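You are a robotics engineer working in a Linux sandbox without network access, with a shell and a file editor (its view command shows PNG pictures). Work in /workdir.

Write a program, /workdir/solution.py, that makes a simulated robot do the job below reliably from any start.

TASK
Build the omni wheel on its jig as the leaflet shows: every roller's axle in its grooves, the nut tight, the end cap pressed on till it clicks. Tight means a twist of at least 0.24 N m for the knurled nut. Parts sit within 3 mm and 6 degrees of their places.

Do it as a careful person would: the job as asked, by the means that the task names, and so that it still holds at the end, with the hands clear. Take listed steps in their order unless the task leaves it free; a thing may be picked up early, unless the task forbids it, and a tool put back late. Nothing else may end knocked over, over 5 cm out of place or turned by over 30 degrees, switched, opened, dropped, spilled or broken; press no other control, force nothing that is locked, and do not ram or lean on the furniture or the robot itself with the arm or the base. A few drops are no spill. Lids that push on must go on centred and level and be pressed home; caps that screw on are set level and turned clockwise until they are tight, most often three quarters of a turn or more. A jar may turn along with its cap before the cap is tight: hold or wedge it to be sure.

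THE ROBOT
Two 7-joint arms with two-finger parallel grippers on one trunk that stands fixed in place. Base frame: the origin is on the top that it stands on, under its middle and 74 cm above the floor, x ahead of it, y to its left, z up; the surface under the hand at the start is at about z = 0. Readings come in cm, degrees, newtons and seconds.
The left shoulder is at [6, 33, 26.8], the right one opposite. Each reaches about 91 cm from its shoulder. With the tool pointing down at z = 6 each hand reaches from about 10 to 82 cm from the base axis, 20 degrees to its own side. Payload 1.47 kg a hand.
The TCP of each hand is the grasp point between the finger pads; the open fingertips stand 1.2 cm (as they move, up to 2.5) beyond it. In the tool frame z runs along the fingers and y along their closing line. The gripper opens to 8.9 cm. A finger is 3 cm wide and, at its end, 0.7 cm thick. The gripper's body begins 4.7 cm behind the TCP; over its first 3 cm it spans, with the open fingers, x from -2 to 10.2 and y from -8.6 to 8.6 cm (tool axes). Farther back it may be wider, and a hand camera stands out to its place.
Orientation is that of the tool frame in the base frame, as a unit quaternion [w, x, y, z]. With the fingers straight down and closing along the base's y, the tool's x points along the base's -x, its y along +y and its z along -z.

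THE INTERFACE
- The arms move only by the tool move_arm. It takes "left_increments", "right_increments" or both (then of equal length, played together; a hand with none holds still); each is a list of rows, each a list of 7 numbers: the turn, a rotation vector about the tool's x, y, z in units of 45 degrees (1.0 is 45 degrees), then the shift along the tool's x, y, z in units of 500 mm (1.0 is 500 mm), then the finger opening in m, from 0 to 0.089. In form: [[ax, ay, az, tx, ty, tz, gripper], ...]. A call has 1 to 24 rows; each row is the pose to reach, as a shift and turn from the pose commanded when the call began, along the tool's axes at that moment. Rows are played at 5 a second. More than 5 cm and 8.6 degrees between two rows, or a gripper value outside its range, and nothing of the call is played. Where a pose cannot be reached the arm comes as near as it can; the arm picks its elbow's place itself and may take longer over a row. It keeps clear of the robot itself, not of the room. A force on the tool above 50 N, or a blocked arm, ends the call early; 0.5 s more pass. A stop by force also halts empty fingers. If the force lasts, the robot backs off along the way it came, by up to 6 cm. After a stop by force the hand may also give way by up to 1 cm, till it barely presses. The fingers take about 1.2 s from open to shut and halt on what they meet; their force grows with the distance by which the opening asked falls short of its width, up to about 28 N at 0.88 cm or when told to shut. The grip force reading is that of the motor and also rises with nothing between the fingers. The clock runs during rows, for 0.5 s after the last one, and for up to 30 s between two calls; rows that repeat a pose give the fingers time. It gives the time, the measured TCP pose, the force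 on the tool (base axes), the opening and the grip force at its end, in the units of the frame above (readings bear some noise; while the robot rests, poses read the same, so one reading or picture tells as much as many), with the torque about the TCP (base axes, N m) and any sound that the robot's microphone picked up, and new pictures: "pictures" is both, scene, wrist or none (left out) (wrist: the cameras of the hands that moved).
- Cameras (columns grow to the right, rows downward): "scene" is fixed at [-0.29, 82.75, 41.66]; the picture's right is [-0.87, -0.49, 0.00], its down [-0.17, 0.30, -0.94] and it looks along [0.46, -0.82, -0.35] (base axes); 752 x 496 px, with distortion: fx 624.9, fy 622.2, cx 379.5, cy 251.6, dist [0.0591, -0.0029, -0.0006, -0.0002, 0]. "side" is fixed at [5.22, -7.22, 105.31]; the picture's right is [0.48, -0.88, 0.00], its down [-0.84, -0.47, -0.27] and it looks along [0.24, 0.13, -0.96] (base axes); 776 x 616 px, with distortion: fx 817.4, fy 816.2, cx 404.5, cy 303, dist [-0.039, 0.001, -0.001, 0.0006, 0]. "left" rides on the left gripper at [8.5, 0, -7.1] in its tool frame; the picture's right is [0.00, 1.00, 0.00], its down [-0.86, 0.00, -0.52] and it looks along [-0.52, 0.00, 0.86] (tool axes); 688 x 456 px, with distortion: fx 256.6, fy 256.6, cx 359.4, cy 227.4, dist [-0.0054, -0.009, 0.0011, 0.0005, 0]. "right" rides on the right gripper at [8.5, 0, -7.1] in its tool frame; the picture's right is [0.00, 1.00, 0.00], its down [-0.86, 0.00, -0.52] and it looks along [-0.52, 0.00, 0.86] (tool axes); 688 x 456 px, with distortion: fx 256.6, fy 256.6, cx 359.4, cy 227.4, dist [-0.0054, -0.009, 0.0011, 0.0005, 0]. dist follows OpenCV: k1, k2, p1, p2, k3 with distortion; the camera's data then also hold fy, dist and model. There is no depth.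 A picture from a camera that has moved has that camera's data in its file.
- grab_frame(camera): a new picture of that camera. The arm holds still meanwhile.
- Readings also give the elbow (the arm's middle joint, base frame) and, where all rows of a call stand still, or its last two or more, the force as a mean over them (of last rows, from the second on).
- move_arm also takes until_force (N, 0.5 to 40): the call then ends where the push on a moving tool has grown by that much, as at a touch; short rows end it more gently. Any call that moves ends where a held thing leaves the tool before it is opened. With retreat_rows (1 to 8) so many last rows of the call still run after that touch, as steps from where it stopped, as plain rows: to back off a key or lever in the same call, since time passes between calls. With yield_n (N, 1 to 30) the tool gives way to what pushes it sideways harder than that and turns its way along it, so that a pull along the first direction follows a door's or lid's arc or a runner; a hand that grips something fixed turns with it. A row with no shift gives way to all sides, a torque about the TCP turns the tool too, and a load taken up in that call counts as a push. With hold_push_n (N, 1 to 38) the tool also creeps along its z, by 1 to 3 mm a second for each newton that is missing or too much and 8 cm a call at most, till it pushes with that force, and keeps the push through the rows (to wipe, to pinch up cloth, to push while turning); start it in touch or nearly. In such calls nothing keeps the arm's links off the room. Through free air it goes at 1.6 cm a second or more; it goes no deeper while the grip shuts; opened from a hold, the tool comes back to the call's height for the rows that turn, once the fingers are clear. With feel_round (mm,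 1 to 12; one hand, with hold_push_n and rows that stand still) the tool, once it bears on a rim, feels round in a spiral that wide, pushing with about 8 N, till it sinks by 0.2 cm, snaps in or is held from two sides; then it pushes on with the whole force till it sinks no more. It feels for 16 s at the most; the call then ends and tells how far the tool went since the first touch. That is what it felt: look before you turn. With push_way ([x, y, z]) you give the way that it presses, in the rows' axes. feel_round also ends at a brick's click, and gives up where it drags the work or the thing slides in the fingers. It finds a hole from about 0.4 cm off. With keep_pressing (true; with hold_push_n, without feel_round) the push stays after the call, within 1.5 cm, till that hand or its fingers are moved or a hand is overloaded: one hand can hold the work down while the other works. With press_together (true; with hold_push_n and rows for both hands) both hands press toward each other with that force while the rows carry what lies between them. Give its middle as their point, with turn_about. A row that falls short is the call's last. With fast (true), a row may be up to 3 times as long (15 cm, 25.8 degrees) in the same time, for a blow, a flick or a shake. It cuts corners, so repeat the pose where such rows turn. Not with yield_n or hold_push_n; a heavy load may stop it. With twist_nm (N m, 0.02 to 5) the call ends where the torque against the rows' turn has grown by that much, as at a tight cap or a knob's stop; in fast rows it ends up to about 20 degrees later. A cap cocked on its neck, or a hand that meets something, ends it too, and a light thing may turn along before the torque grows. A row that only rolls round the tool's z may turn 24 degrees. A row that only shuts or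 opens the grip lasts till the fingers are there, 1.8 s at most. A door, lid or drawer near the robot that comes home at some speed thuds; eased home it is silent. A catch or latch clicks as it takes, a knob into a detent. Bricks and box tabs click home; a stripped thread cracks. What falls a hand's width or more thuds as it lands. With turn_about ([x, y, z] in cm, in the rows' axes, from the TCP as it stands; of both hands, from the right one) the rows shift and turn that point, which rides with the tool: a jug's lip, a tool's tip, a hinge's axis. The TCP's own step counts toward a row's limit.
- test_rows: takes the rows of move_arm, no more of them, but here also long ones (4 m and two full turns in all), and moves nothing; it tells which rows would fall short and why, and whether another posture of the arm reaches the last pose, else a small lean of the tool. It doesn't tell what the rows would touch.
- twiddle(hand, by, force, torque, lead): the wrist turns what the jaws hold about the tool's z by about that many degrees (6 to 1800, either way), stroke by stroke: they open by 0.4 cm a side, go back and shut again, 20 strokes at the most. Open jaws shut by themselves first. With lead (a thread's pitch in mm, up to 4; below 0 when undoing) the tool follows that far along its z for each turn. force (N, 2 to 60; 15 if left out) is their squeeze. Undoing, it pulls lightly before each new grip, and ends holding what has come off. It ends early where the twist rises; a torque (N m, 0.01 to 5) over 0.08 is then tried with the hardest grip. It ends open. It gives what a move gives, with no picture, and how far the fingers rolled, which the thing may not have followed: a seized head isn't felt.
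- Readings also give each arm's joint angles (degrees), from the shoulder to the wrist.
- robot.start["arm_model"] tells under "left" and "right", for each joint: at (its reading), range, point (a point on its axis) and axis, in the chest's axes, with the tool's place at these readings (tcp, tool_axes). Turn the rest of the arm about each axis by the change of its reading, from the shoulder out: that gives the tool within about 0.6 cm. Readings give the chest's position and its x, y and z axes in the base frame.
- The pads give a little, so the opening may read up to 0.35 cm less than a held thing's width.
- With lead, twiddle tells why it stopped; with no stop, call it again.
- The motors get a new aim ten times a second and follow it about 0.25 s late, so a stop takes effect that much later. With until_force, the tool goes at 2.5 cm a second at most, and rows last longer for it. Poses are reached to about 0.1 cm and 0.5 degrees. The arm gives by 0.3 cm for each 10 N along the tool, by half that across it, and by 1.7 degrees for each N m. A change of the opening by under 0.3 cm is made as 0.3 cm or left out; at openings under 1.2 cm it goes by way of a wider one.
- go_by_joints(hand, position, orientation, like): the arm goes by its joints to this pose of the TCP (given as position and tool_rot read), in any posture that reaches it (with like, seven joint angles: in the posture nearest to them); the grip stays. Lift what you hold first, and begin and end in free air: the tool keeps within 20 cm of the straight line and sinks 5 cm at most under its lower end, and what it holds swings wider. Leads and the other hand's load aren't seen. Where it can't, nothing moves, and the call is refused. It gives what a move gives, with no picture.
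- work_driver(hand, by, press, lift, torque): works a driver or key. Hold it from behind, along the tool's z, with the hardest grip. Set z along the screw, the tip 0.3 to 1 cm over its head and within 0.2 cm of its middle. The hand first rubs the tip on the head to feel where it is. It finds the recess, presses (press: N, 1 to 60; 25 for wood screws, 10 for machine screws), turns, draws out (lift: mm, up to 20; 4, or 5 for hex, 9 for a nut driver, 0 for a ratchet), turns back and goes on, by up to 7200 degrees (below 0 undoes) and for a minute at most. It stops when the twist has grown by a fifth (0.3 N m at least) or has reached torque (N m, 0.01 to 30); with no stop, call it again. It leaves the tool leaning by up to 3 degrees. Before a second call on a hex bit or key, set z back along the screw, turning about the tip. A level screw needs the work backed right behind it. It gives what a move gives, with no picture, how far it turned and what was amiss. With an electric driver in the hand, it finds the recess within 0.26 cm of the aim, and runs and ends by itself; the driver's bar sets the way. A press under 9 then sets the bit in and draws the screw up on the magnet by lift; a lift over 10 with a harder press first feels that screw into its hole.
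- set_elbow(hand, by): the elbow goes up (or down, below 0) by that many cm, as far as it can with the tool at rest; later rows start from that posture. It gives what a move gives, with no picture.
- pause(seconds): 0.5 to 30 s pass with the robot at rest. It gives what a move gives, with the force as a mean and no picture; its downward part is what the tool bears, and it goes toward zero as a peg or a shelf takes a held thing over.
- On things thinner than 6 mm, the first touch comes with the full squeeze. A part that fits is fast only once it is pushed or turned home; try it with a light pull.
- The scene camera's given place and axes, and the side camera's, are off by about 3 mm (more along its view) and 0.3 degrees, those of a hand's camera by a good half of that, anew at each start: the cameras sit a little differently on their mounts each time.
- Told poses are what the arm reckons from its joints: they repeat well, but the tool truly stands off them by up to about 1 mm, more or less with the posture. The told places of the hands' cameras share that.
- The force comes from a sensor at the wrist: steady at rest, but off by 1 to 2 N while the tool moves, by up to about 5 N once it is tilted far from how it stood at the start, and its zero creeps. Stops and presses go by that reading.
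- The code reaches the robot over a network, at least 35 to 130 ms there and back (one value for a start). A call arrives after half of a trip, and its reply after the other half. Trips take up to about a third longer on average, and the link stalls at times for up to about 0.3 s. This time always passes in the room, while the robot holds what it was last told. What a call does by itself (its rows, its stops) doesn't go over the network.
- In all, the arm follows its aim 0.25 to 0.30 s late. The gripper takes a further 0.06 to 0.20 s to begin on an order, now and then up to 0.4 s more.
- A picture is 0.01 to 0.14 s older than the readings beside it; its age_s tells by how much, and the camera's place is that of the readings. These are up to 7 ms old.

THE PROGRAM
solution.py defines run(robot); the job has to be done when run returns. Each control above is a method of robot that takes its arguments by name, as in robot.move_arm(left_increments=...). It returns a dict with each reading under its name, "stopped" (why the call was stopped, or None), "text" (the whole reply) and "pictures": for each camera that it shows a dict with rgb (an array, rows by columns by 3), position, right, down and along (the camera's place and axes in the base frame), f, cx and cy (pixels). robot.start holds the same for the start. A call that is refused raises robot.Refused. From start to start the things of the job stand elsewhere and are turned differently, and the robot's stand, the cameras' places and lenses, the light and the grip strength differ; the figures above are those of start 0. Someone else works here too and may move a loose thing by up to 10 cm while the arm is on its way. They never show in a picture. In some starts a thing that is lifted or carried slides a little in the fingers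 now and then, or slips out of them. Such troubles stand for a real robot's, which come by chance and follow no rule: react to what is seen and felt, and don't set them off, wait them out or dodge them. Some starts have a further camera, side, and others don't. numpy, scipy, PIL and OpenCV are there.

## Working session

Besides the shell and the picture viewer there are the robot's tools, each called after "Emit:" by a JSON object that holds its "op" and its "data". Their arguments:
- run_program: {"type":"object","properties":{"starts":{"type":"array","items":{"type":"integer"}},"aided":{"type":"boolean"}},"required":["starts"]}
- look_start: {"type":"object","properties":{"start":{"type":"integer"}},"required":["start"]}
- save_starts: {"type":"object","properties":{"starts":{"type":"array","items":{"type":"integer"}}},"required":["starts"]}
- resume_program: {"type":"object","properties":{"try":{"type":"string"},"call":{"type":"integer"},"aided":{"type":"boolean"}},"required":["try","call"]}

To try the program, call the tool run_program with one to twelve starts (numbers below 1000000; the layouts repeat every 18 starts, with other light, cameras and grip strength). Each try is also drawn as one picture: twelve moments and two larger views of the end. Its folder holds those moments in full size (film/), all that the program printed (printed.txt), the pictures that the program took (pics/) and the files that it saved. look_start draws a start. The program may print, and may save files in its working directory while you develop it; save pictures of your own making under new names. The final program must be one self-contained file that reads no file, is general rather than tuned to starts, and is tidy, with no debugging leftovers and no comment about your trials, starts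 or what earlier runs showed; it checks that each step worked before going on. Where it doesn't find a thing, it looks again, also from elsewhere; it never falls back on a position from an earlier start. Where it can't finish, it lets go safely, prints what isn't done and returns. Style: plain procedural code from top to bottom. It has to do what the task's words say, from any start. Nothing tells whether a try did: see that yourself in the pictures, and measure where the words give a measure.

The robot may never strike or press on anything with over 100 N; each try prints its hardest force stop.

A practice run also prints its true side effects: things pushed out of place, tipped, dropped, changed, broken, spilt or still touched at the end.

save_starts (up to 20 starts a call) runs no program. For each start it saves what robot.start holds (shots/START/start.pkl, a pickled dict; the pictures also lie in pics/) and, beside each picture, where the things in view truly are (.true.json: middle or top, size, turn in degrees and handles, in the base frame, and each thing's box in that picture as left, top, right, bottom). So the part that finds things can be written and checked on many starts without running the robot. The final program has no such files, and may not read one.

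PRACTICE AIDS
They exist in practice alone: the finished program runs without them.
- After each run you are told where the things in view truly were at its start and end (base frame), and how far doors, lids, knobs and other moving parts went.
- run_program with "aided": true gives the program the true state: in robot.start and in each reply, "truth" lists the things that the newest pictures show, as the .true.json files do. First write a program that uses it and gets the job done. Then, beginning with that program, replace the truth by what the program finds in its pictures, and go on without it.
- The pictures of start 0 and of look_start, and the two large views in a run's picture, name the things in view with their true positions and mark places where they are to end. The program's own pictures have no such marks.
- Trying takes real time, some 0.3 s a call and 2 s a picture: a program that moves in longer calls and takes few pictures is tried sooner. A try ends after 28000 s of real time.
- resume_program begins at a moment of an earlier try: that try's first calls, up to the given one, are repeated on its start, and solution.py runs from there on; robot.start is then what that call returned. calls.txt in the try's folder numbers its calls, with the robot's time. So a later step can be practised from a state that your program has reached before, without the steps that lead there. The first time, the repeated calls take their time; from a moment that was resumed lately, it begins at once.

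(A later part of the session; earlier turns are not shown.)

View /workdir/pics/b.png

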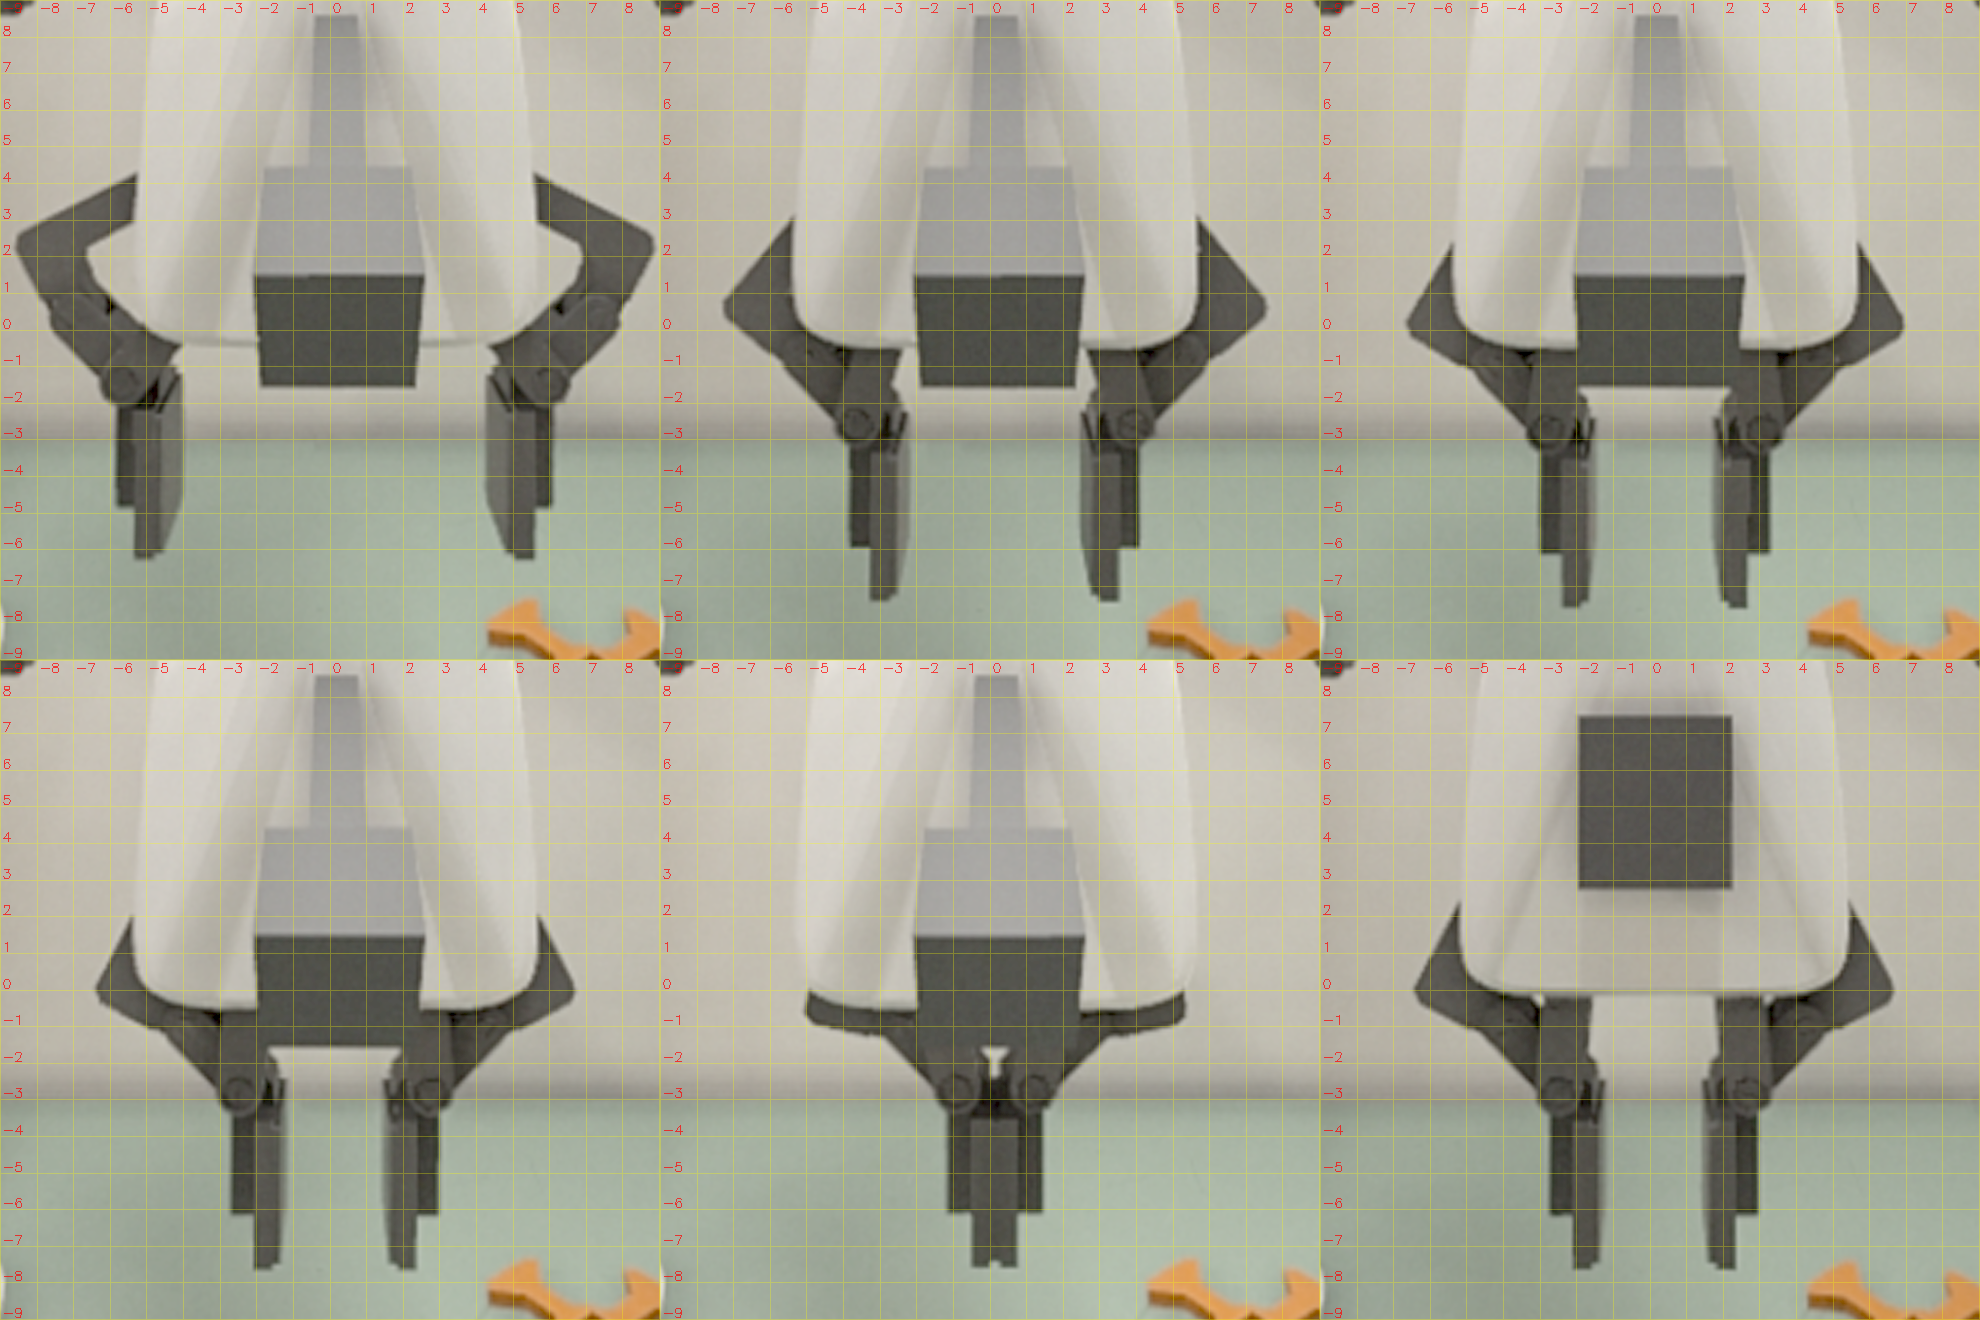

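View /workdir/pics/a.png

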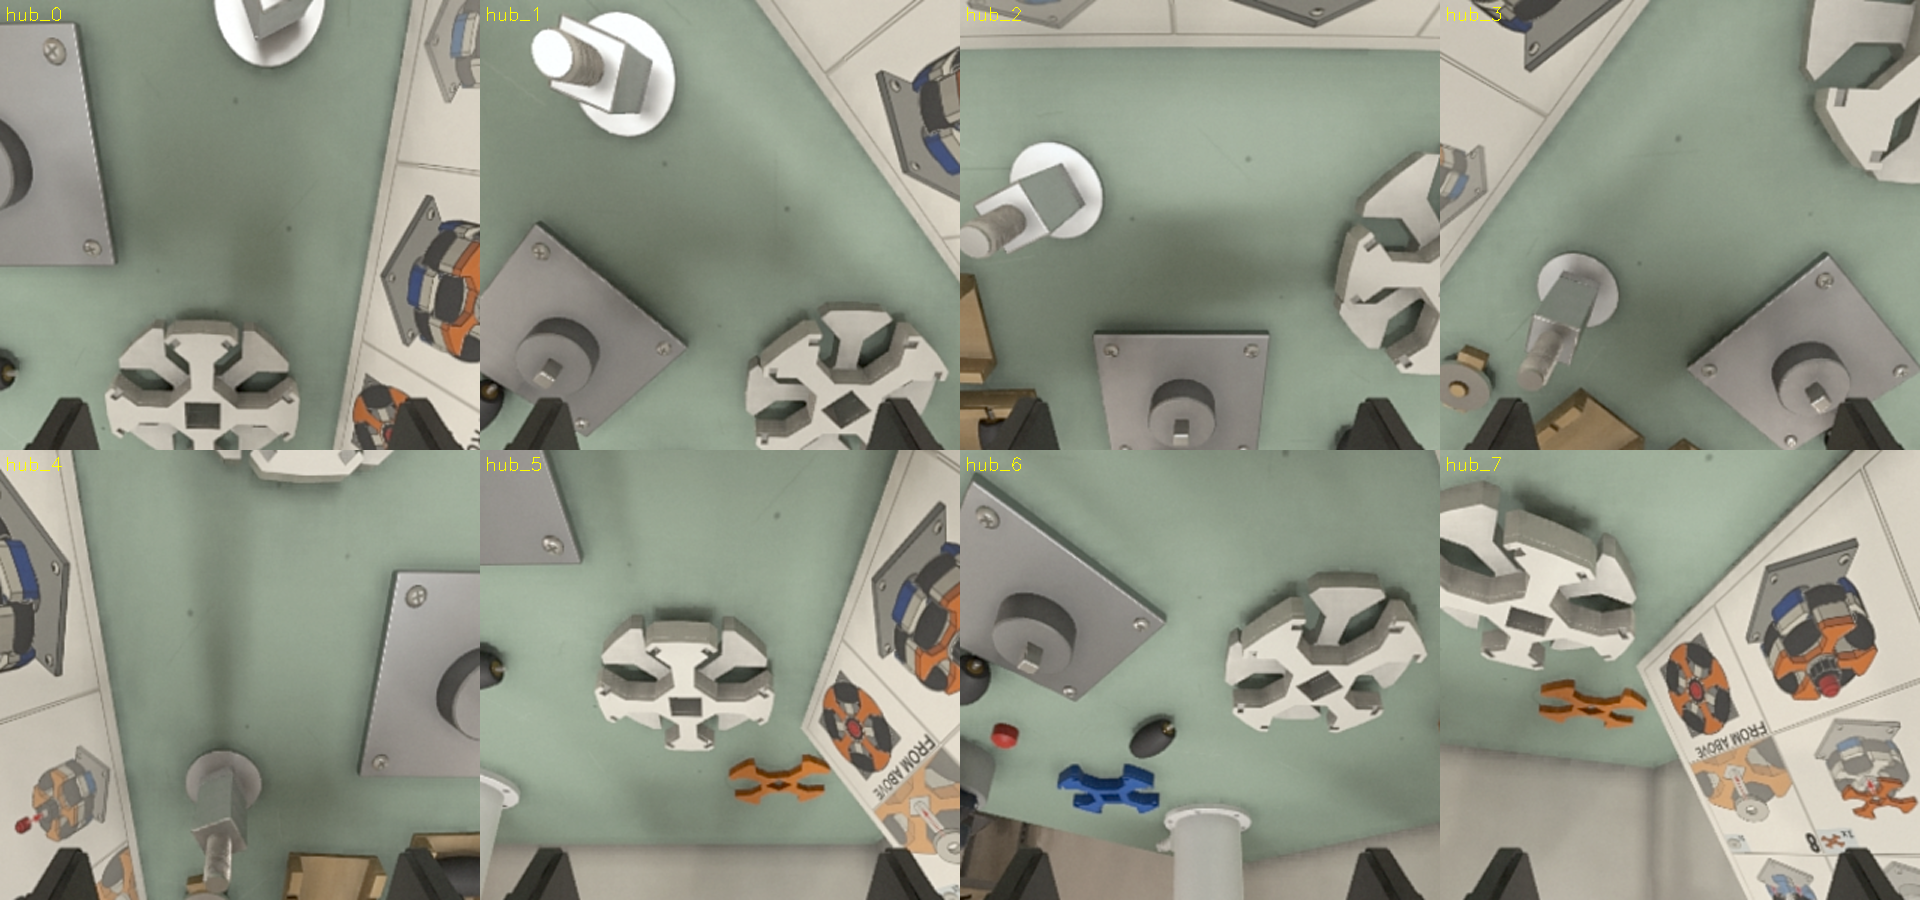

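```bash
cd /workdir; ls; ls dev runs; cat dev/base.py; cat dev/kin.py
```

```text
dev
pics
runs
shots
solution.py
start0
dev:
base.py
e1.py
e2.py
e3.py
g1.py
k1.py
k2.py
k3.py
k4.py
kin.py
m1.py
m2.py
meas.py
rect.py
sheet.py

runs:
002_start2
003_start2
004_start2
005_start13
import numpy as np, cv2, pickle, math, time
from scipy.spatial.transform import Rotation as Rot

S = {"robot": None, "last": None, "cmd": {}, "grip": {}}

def quat_R(q):
    return Rot.from_quat([q[1], q[2], q[3], q[0]]).as_matrix()

def R_quat(R):
    x, y, z, w = Rot.from_matrix(R).as_quat()
    return [float(w), float(x), float(y), float(z)]

def Rz(deg):
    return Rot.from_euler("z", deg, degrees=True).as_matrix()

def down(yaw=0.0, pitch=0.0):
    """Tool pointing down; the camera looks toward yaw; pitch>0 swings the fingers that way."""
    return Rz(yaw) @ Rot.from_euler("y", -pitch, degrees=True).as_matrix() @ np.diag([-1.0, 1.0, -1.0])

def pose(h, r=None):
    r = r or S["last"]
    return np.array(r[h + "_position"], float), quat_R(r[h + "_tool_rot"])

def extra(r):
    return " | ".join(l for l in r["text"].splitlines() if not l.startswith(("clock", "left_", "right_", "chest", "left joints", "right joints")))

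def init(robot):
    S["robot"] = robot
    S["last"] = robot.start
    for h in ("left", "right"):
        S["cmd"][h] = pose(h)
        S["grip"][h] = min(0.089, robot.start[h + "_width"] / 100)

def row(h, p, R, g):
    p0, R0 = S["cmd"][h]
    return [*(Rot.from_matrix(R0.T @ R).as_rotvec(degrees=True) / 45), *(R0.T @ (p - p0) / 50), g]

def path(p0, R0, p, R, step=4.0, turn=8.0):
    rv = Rot.from_matrix(R0.T @ R).as_rotvec(degrees=True)
    n = max(1, int(math.ceil(max(np.linalg.norm(p - p0) / step, np.linalg.norm(rv) / turn))))
    return [(p0 + (p - p0) * k / n, R0 @ Rot.from_rotvec(rv * k / n, degrees=True).as_matrix()) for k in range(1, n + 1)]

def move(h, p=None, R=None, g=None, step=4.0, turn=8.0, hold=0, pictures=None, **kw):
    p0, R0 = S["cmd"][h]
    p = p0 if p is None else np.array(p, float)
    R = R0 if R is None else R
    if g is not None:
        S["grip"][h] = g / 100
    pts = path(p0, R0, p, R, step, turn) + [(p, R)] * hold
    for i in range(0, len(pts), 24):
        part = pts[i:i + 24]
        a = {h + "_increments": [[float(v) for v in row(h, a_, b_, S["grip"][h])] for a_, b_ in part]}
        if pictures and i + 24 >= len(pts):
            a["pictures"] = pictures
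        r = S["last"] = S["robot"].move_arm(**a, **kw)
        S["cmd"][h] = part[-1]
        ex = extra(r)
        if ex: print("   TEXT:", ex)
        if np.linalg.norm(pose(h)[0] - part[-1][0]) > 0.5 and not r["stopped"] and not kw.get("hold_push_n"):
            print("   short:", h, pose(h)[0], part[-1][0].round(2))
            S["cmd"][h] = pose(h)
            break
        if r["stopped"] or kw.get("hold_push_n"):
            S["cmd"][h] = pose(h)
            if r["stopped"]:
                print("stopped:", r["stopped"])
                break
    return r

CAM = np.array([8.5, 0, -7.1])
def cam_at(h, cam_pos, R, **kw):
    return move(h, np.array(cam_pos, float) - R @ CAM, R, **kw)

def look(h, target, dist, yaw, pitch, name=None, up=0.0, g=None):
    """camera looks at target from dist; up = degrees that the target is above the picture's middle"""
    R = down(yaw, pitch)
    a = math.radians(31.2 - up)
    d = R @ np.array([-math.sin(a), 0, math.cos(a)])
    r = cam_at(h, np.array(target) - dist * d, R, hold=1, g=g)
    r = S["robot"].grab_frame(camera=h)
    if name:
        pickle.dump({k: v for k, v in r.items()}, open(name + ".pkl", "wb"))
    return r
ARM = {}
ROOM = {"jig": np.array([29.5, 5.5])}
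# link, place at zero joint angles from the shoulder (right arm; the left is its mirror), radius
LINK_BALLS = np.array([
    [1, 0, 7, 0, 5.2], [1, 0, 7, 8, 5.2], [1, 0, 3.5, 13, 5], [1, 0, 0, 18, 5], [2, 2, 0, 24, 5], [2, 5.25, 0, 29.3, 5.2],
    [3, 5.25, -8, 29.3, 5.5], [3, 1.5, -7.5, 35, 5.2], [3, -2.5, -4, 41, 4.8], [3, -2.5, 0, 46, 4.5],
    [4, -2.5, -1, 52, 4.3], [4, -2.5, -5, 58, 4], [4, -2.5, -6, 63.5, 4.3],
    [5, -2.5, 0, 63.5, 4.3], [5, -10.1, 0, 62, 4.5], [5, -10.1, 0, 68, 4.3]])
TOOL_BALLS = np.array([[0, 0, -14, 4.3], [0, 0, -8.5, 4.0], [8.7, 0, -8, 2.3], [5.5, 0, -10.5, 1.5], [-4, 0, -11, 2.3],
                       [0, 4.5, -5, 2.2], [0, -4.5, -5, 2.2], [0, 2.5, -0.5, 2], [0, -2.5, -0.5, 2]])
RADII = np.concatenate([LINK_BALLS[:, 4], TOOL_BALLS[:, 3]])

def load_arms(start):
    chest = np.array(start["chest position"], float)
    axes = np.array(start["chest axes"], float).T
    for h, m in start["arm_model"].items():
        ax = np.array(m["axis"]) @ axes.T
        ARM[h] = {"at": np.array(m["at"]), "range": np.array(m["range"]),
                  "point": np.array(m["point"]) @ axes.T + chest, "axis": ax / np.linalg.norm(ax, axis=1)[:, None],
                  "tcp": axes @ m["tcp"] + chest, "tool": axes @ np.array(m["tool_axes"]).T}
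        pts, axs, tcp, R = forward(h, np.zeros(7))[:4]
        ARM[h].update(at=np.zeros(7), point=pts[0], axis=axs[0], tcp=tcp[0], tool=R[0])
        ARM[h]["balls"] = pts[0, 0] + LINK_BALLS[:, 1:4] * [1, 1 if h == "right" else -1, 1]

def forward(h, q):
    """Joint points, joint axes, TCP, tool axes and link turns for postures q (n x 7)."""
    m = ARM[h]
    q = np.atleast_2d(q)
    n = len(q)
    R, t = np.tile(np.eye(3), (n, 1, 1)), np.zeros((n, 3))
    pts, axs, Rs = np.empty((n, 7, 3)), np.empty((n, 7, 3)), np.empty((n, 7, 3, 3))
    for i in range(7):
        p, a = m["point"][i], m["axis"][i]
        pts[:, i], axs[:, i] = R @ p + t, R @ a
        K = np.array([[0, -a[2], a[1]], [a[2], 0, -a[0]], [-a[1], a[0], 0]])
        th = np.radians(q[:, i] - m["at"][i])[:, None, None]
        R = Rs[:, i] = R @ (np.eye(3) + np.sin(th) * K + (1 - np.cos(th)) * (K @ K))
        t = pts[:, i] - R @ p
    return pts, axs, R @ m["tcp"] + t, R @ m["tool"], Rs

def solve(h, q, p, R, rounds=40):
    """Postures near q (n x 7) that reach the pose, and what each misses it by."""
    q = np.atleast_2d(q).astype(float)
    lo, hi = ARM[h]["range"].T
    for k in range(rounds + 1):
        pts, axs, tcp, Rt = forward(h, q)[:4]
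        err = np.hstack([(p - tcp) / 30, Rot.from_matrix(R @ Rt.transpose(0, 2, 1)).as_rotvec()])
        miss = np.linalg.norm(err, axis=1)
        if k == rounds or miss.max() < 1e-4:
            return q, miss
        J = np.concatenate([np.cross(axs, tcp[:, None] - pts) / 30, axs], 2)
        dq = np.degrees(J @ np.linalg.solve(J.transpose(0, 2, 1) @ J + 1e-3 * np.eye(6), err[..., None]))[..., 0]
        q = np.clip(q + dq * np.minimum(1, 25 / (np.abs(dq).max(1, keepdims=True) + 1e-9)), lo, hi)

def balls(h, q):
    pts, _, tcp, R, Rs = forward(h, q)
    k = LINK_BALLS[:, 0].astype(int)
    arm = pts[:, k] + np.einsum("nkij,kj->nki", Rs[:, k], ARM[h]["balls"] - ARM[h]["point"][k])
    return np.concatenate([arm, tcp[:, None] + TOOL_BALLS[:, :3] @ R.transpose(0, 2, 1)], 1)

def seg_dist(P, a, b):
    a, b = np.array(a, float), np.array(b, float)
    t = np.clip((P - a) @ (b - a) / ((b - a) @ (b - a)), 0, 1)
    return np.linalg.norm(P - a - t[..., None] * (b - a), axis=-1)

def clearance(h, q):
    B = balls(h, q)
    jx, jy = ROOM["jig"]
    n = len(LINK_BALLS)
    d = np.minimum(B[..., 1] - (jy - 60), jx + 40 - B[..., 0])
    board = np.maximum((jx + 19.3 - B[..., 0]) * 0.81 + B[..., 2] * 0.587, np.maximum(np.abs(B[..., 1] - jy) - 24, B[..., 2] - 27))
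    d = np.minimum(d, board + 1.5)
    d = np.minimum(d, seg_dist(B, [-1, 0, 5], [4, 0, 7]) - 4)
    d = np.minimum(d, seg_dist(B, [0, 0, 8], [-20, 0, 80]) - 2.5)
    d[:, :n] = np.minimum(d[:, :n], B[:, :n, 2] - 11)
    for side in ARM:
        s = ARM[side]["point"][0]
        k = 0 if side != h else 8
        d[:, k:] = np.minimum(d[:, k:], seg_dist(B[:, k:], s - [0, 0, 27], s) - 5.2)
    o = "left" if h == "right" else "right"
    O = balls(o, S["last"][o + "_joint angles"])[0]
    d = np.minimum(d, (np.linalg.norm(B[:, :, None] - O, axis=-1) - RADII).min(2) - 1.5)
    d[:, 12:] = np.minimum(d[:, 12:], (np.linalg.norm(B[:, 12:, None] - B[:, None, :4], axis=-1) - RADII[:4]).min(2))
    return (d - RADII).min(1)

def postures(h, p, R):
    s = ARM[h]["point"][0]
    sg = 1 if h == "right" else -1
    az = sg * math.degrees(math.atan2(p[1] - s[1], p[0] - s[0]))
    seeds = [[az + a, j2, -a * k, 130, -a * 0.3, 70, j7] for a in range(-100, 101, 20) for j2, k in ((-20, 1), (20, 1), (-50, 0.7)) for j7 in (-120, 0, 120)]
    q, miss = solve(h, np.array([S["last"][h + "_joint angles"]] + seeds), p, R)
    q = q[miss < 1e-3]
    if not len(q):
        return q, np.zeros(0)
    lo, hi = ARM[h]["range"].T
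    room = np.minimum(q - lo, hi - q)
    c = clearance(h, q)
    cost = (np.maximum(0, 15 - room) ** 2).sum(1) / 10 + np.maximum(0, 5 - c) ** 2 * 3 + 1000 * (c < 0.5)
    cost += (np.abs(q[:, 2]) + np.abs(q[:, 4])) / 20 + np.abs(q - S["last"][h + "_joint angles"]).sum(1) / 50
    o = np.argsort(cost)
    return q[o], cost[o]

def travel(h, p, R):
    p = np.array(p, float)
    q0 = np.array(S["last"][h + "_joint angles"])
    qs, cost = postures(h, p, R)
    for q, c in list(zip(qs, cost))[:30]:
        way = q0 + np.linspace(0, 1, 15)[:, None] * (q - q0)
        cl = clearance(h, way)
        if c > 900 or cl.min() < min(1.0, cl[0] - 0.1):
            continue
        t0 = S["last"]["clock"]
        try:
            r = S["last"] = S["robot"].go_by_joints(hand=h, position=[float(v) for v in p], orientation=R_quat(R), like=[float(v) for v in q])
        except S["robot"].Refused as e:
            print("refused", e, q.round())
            continue
        S["cmd"][h] = (p, R)
        print("   travel", h, p.round(1), "cost %.0f" % c, "clear %.1f" % cl.min(), "dq", np.abs(q - r[h + "_joint angles"]).max().round(1), "dp", (pose(h)[0] - p).round(2), "t %.1f" % (r["clock"] - t0), q.round(), extra(r))
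        return True
    print("   NO WAY", h, p, len(qs), cost[:3])
    return False

def view(h, target, dist, yaw, pitch, name, up=0.0, g=None, high=16):
    R = down(yaw, pitch)
    a = math.radians(31.2 - up)
    p = np.array(target) - dist * (R @ np.array([-math.sin(a), 0, math.cos(a)])) - R @ CAM
    p0 = S["cmd"][h][0]
    if p0[2] < high - 0.1:
        move(h, [p0[0], p0[1], high])
    if not travel(h, [p[0], p[1], max(p[2], high)], R):
        return
    move(h, p, R, g=g, hold=1)
    r = S["robot"].grab_frame(camera=h)
    pickle.dump({"pic": r["pictures"][h], "last": {k: v for k, v in S["last"].items() if k != "pictures"}, "hand": h}, open(name + ".pkl", "wb"))
```

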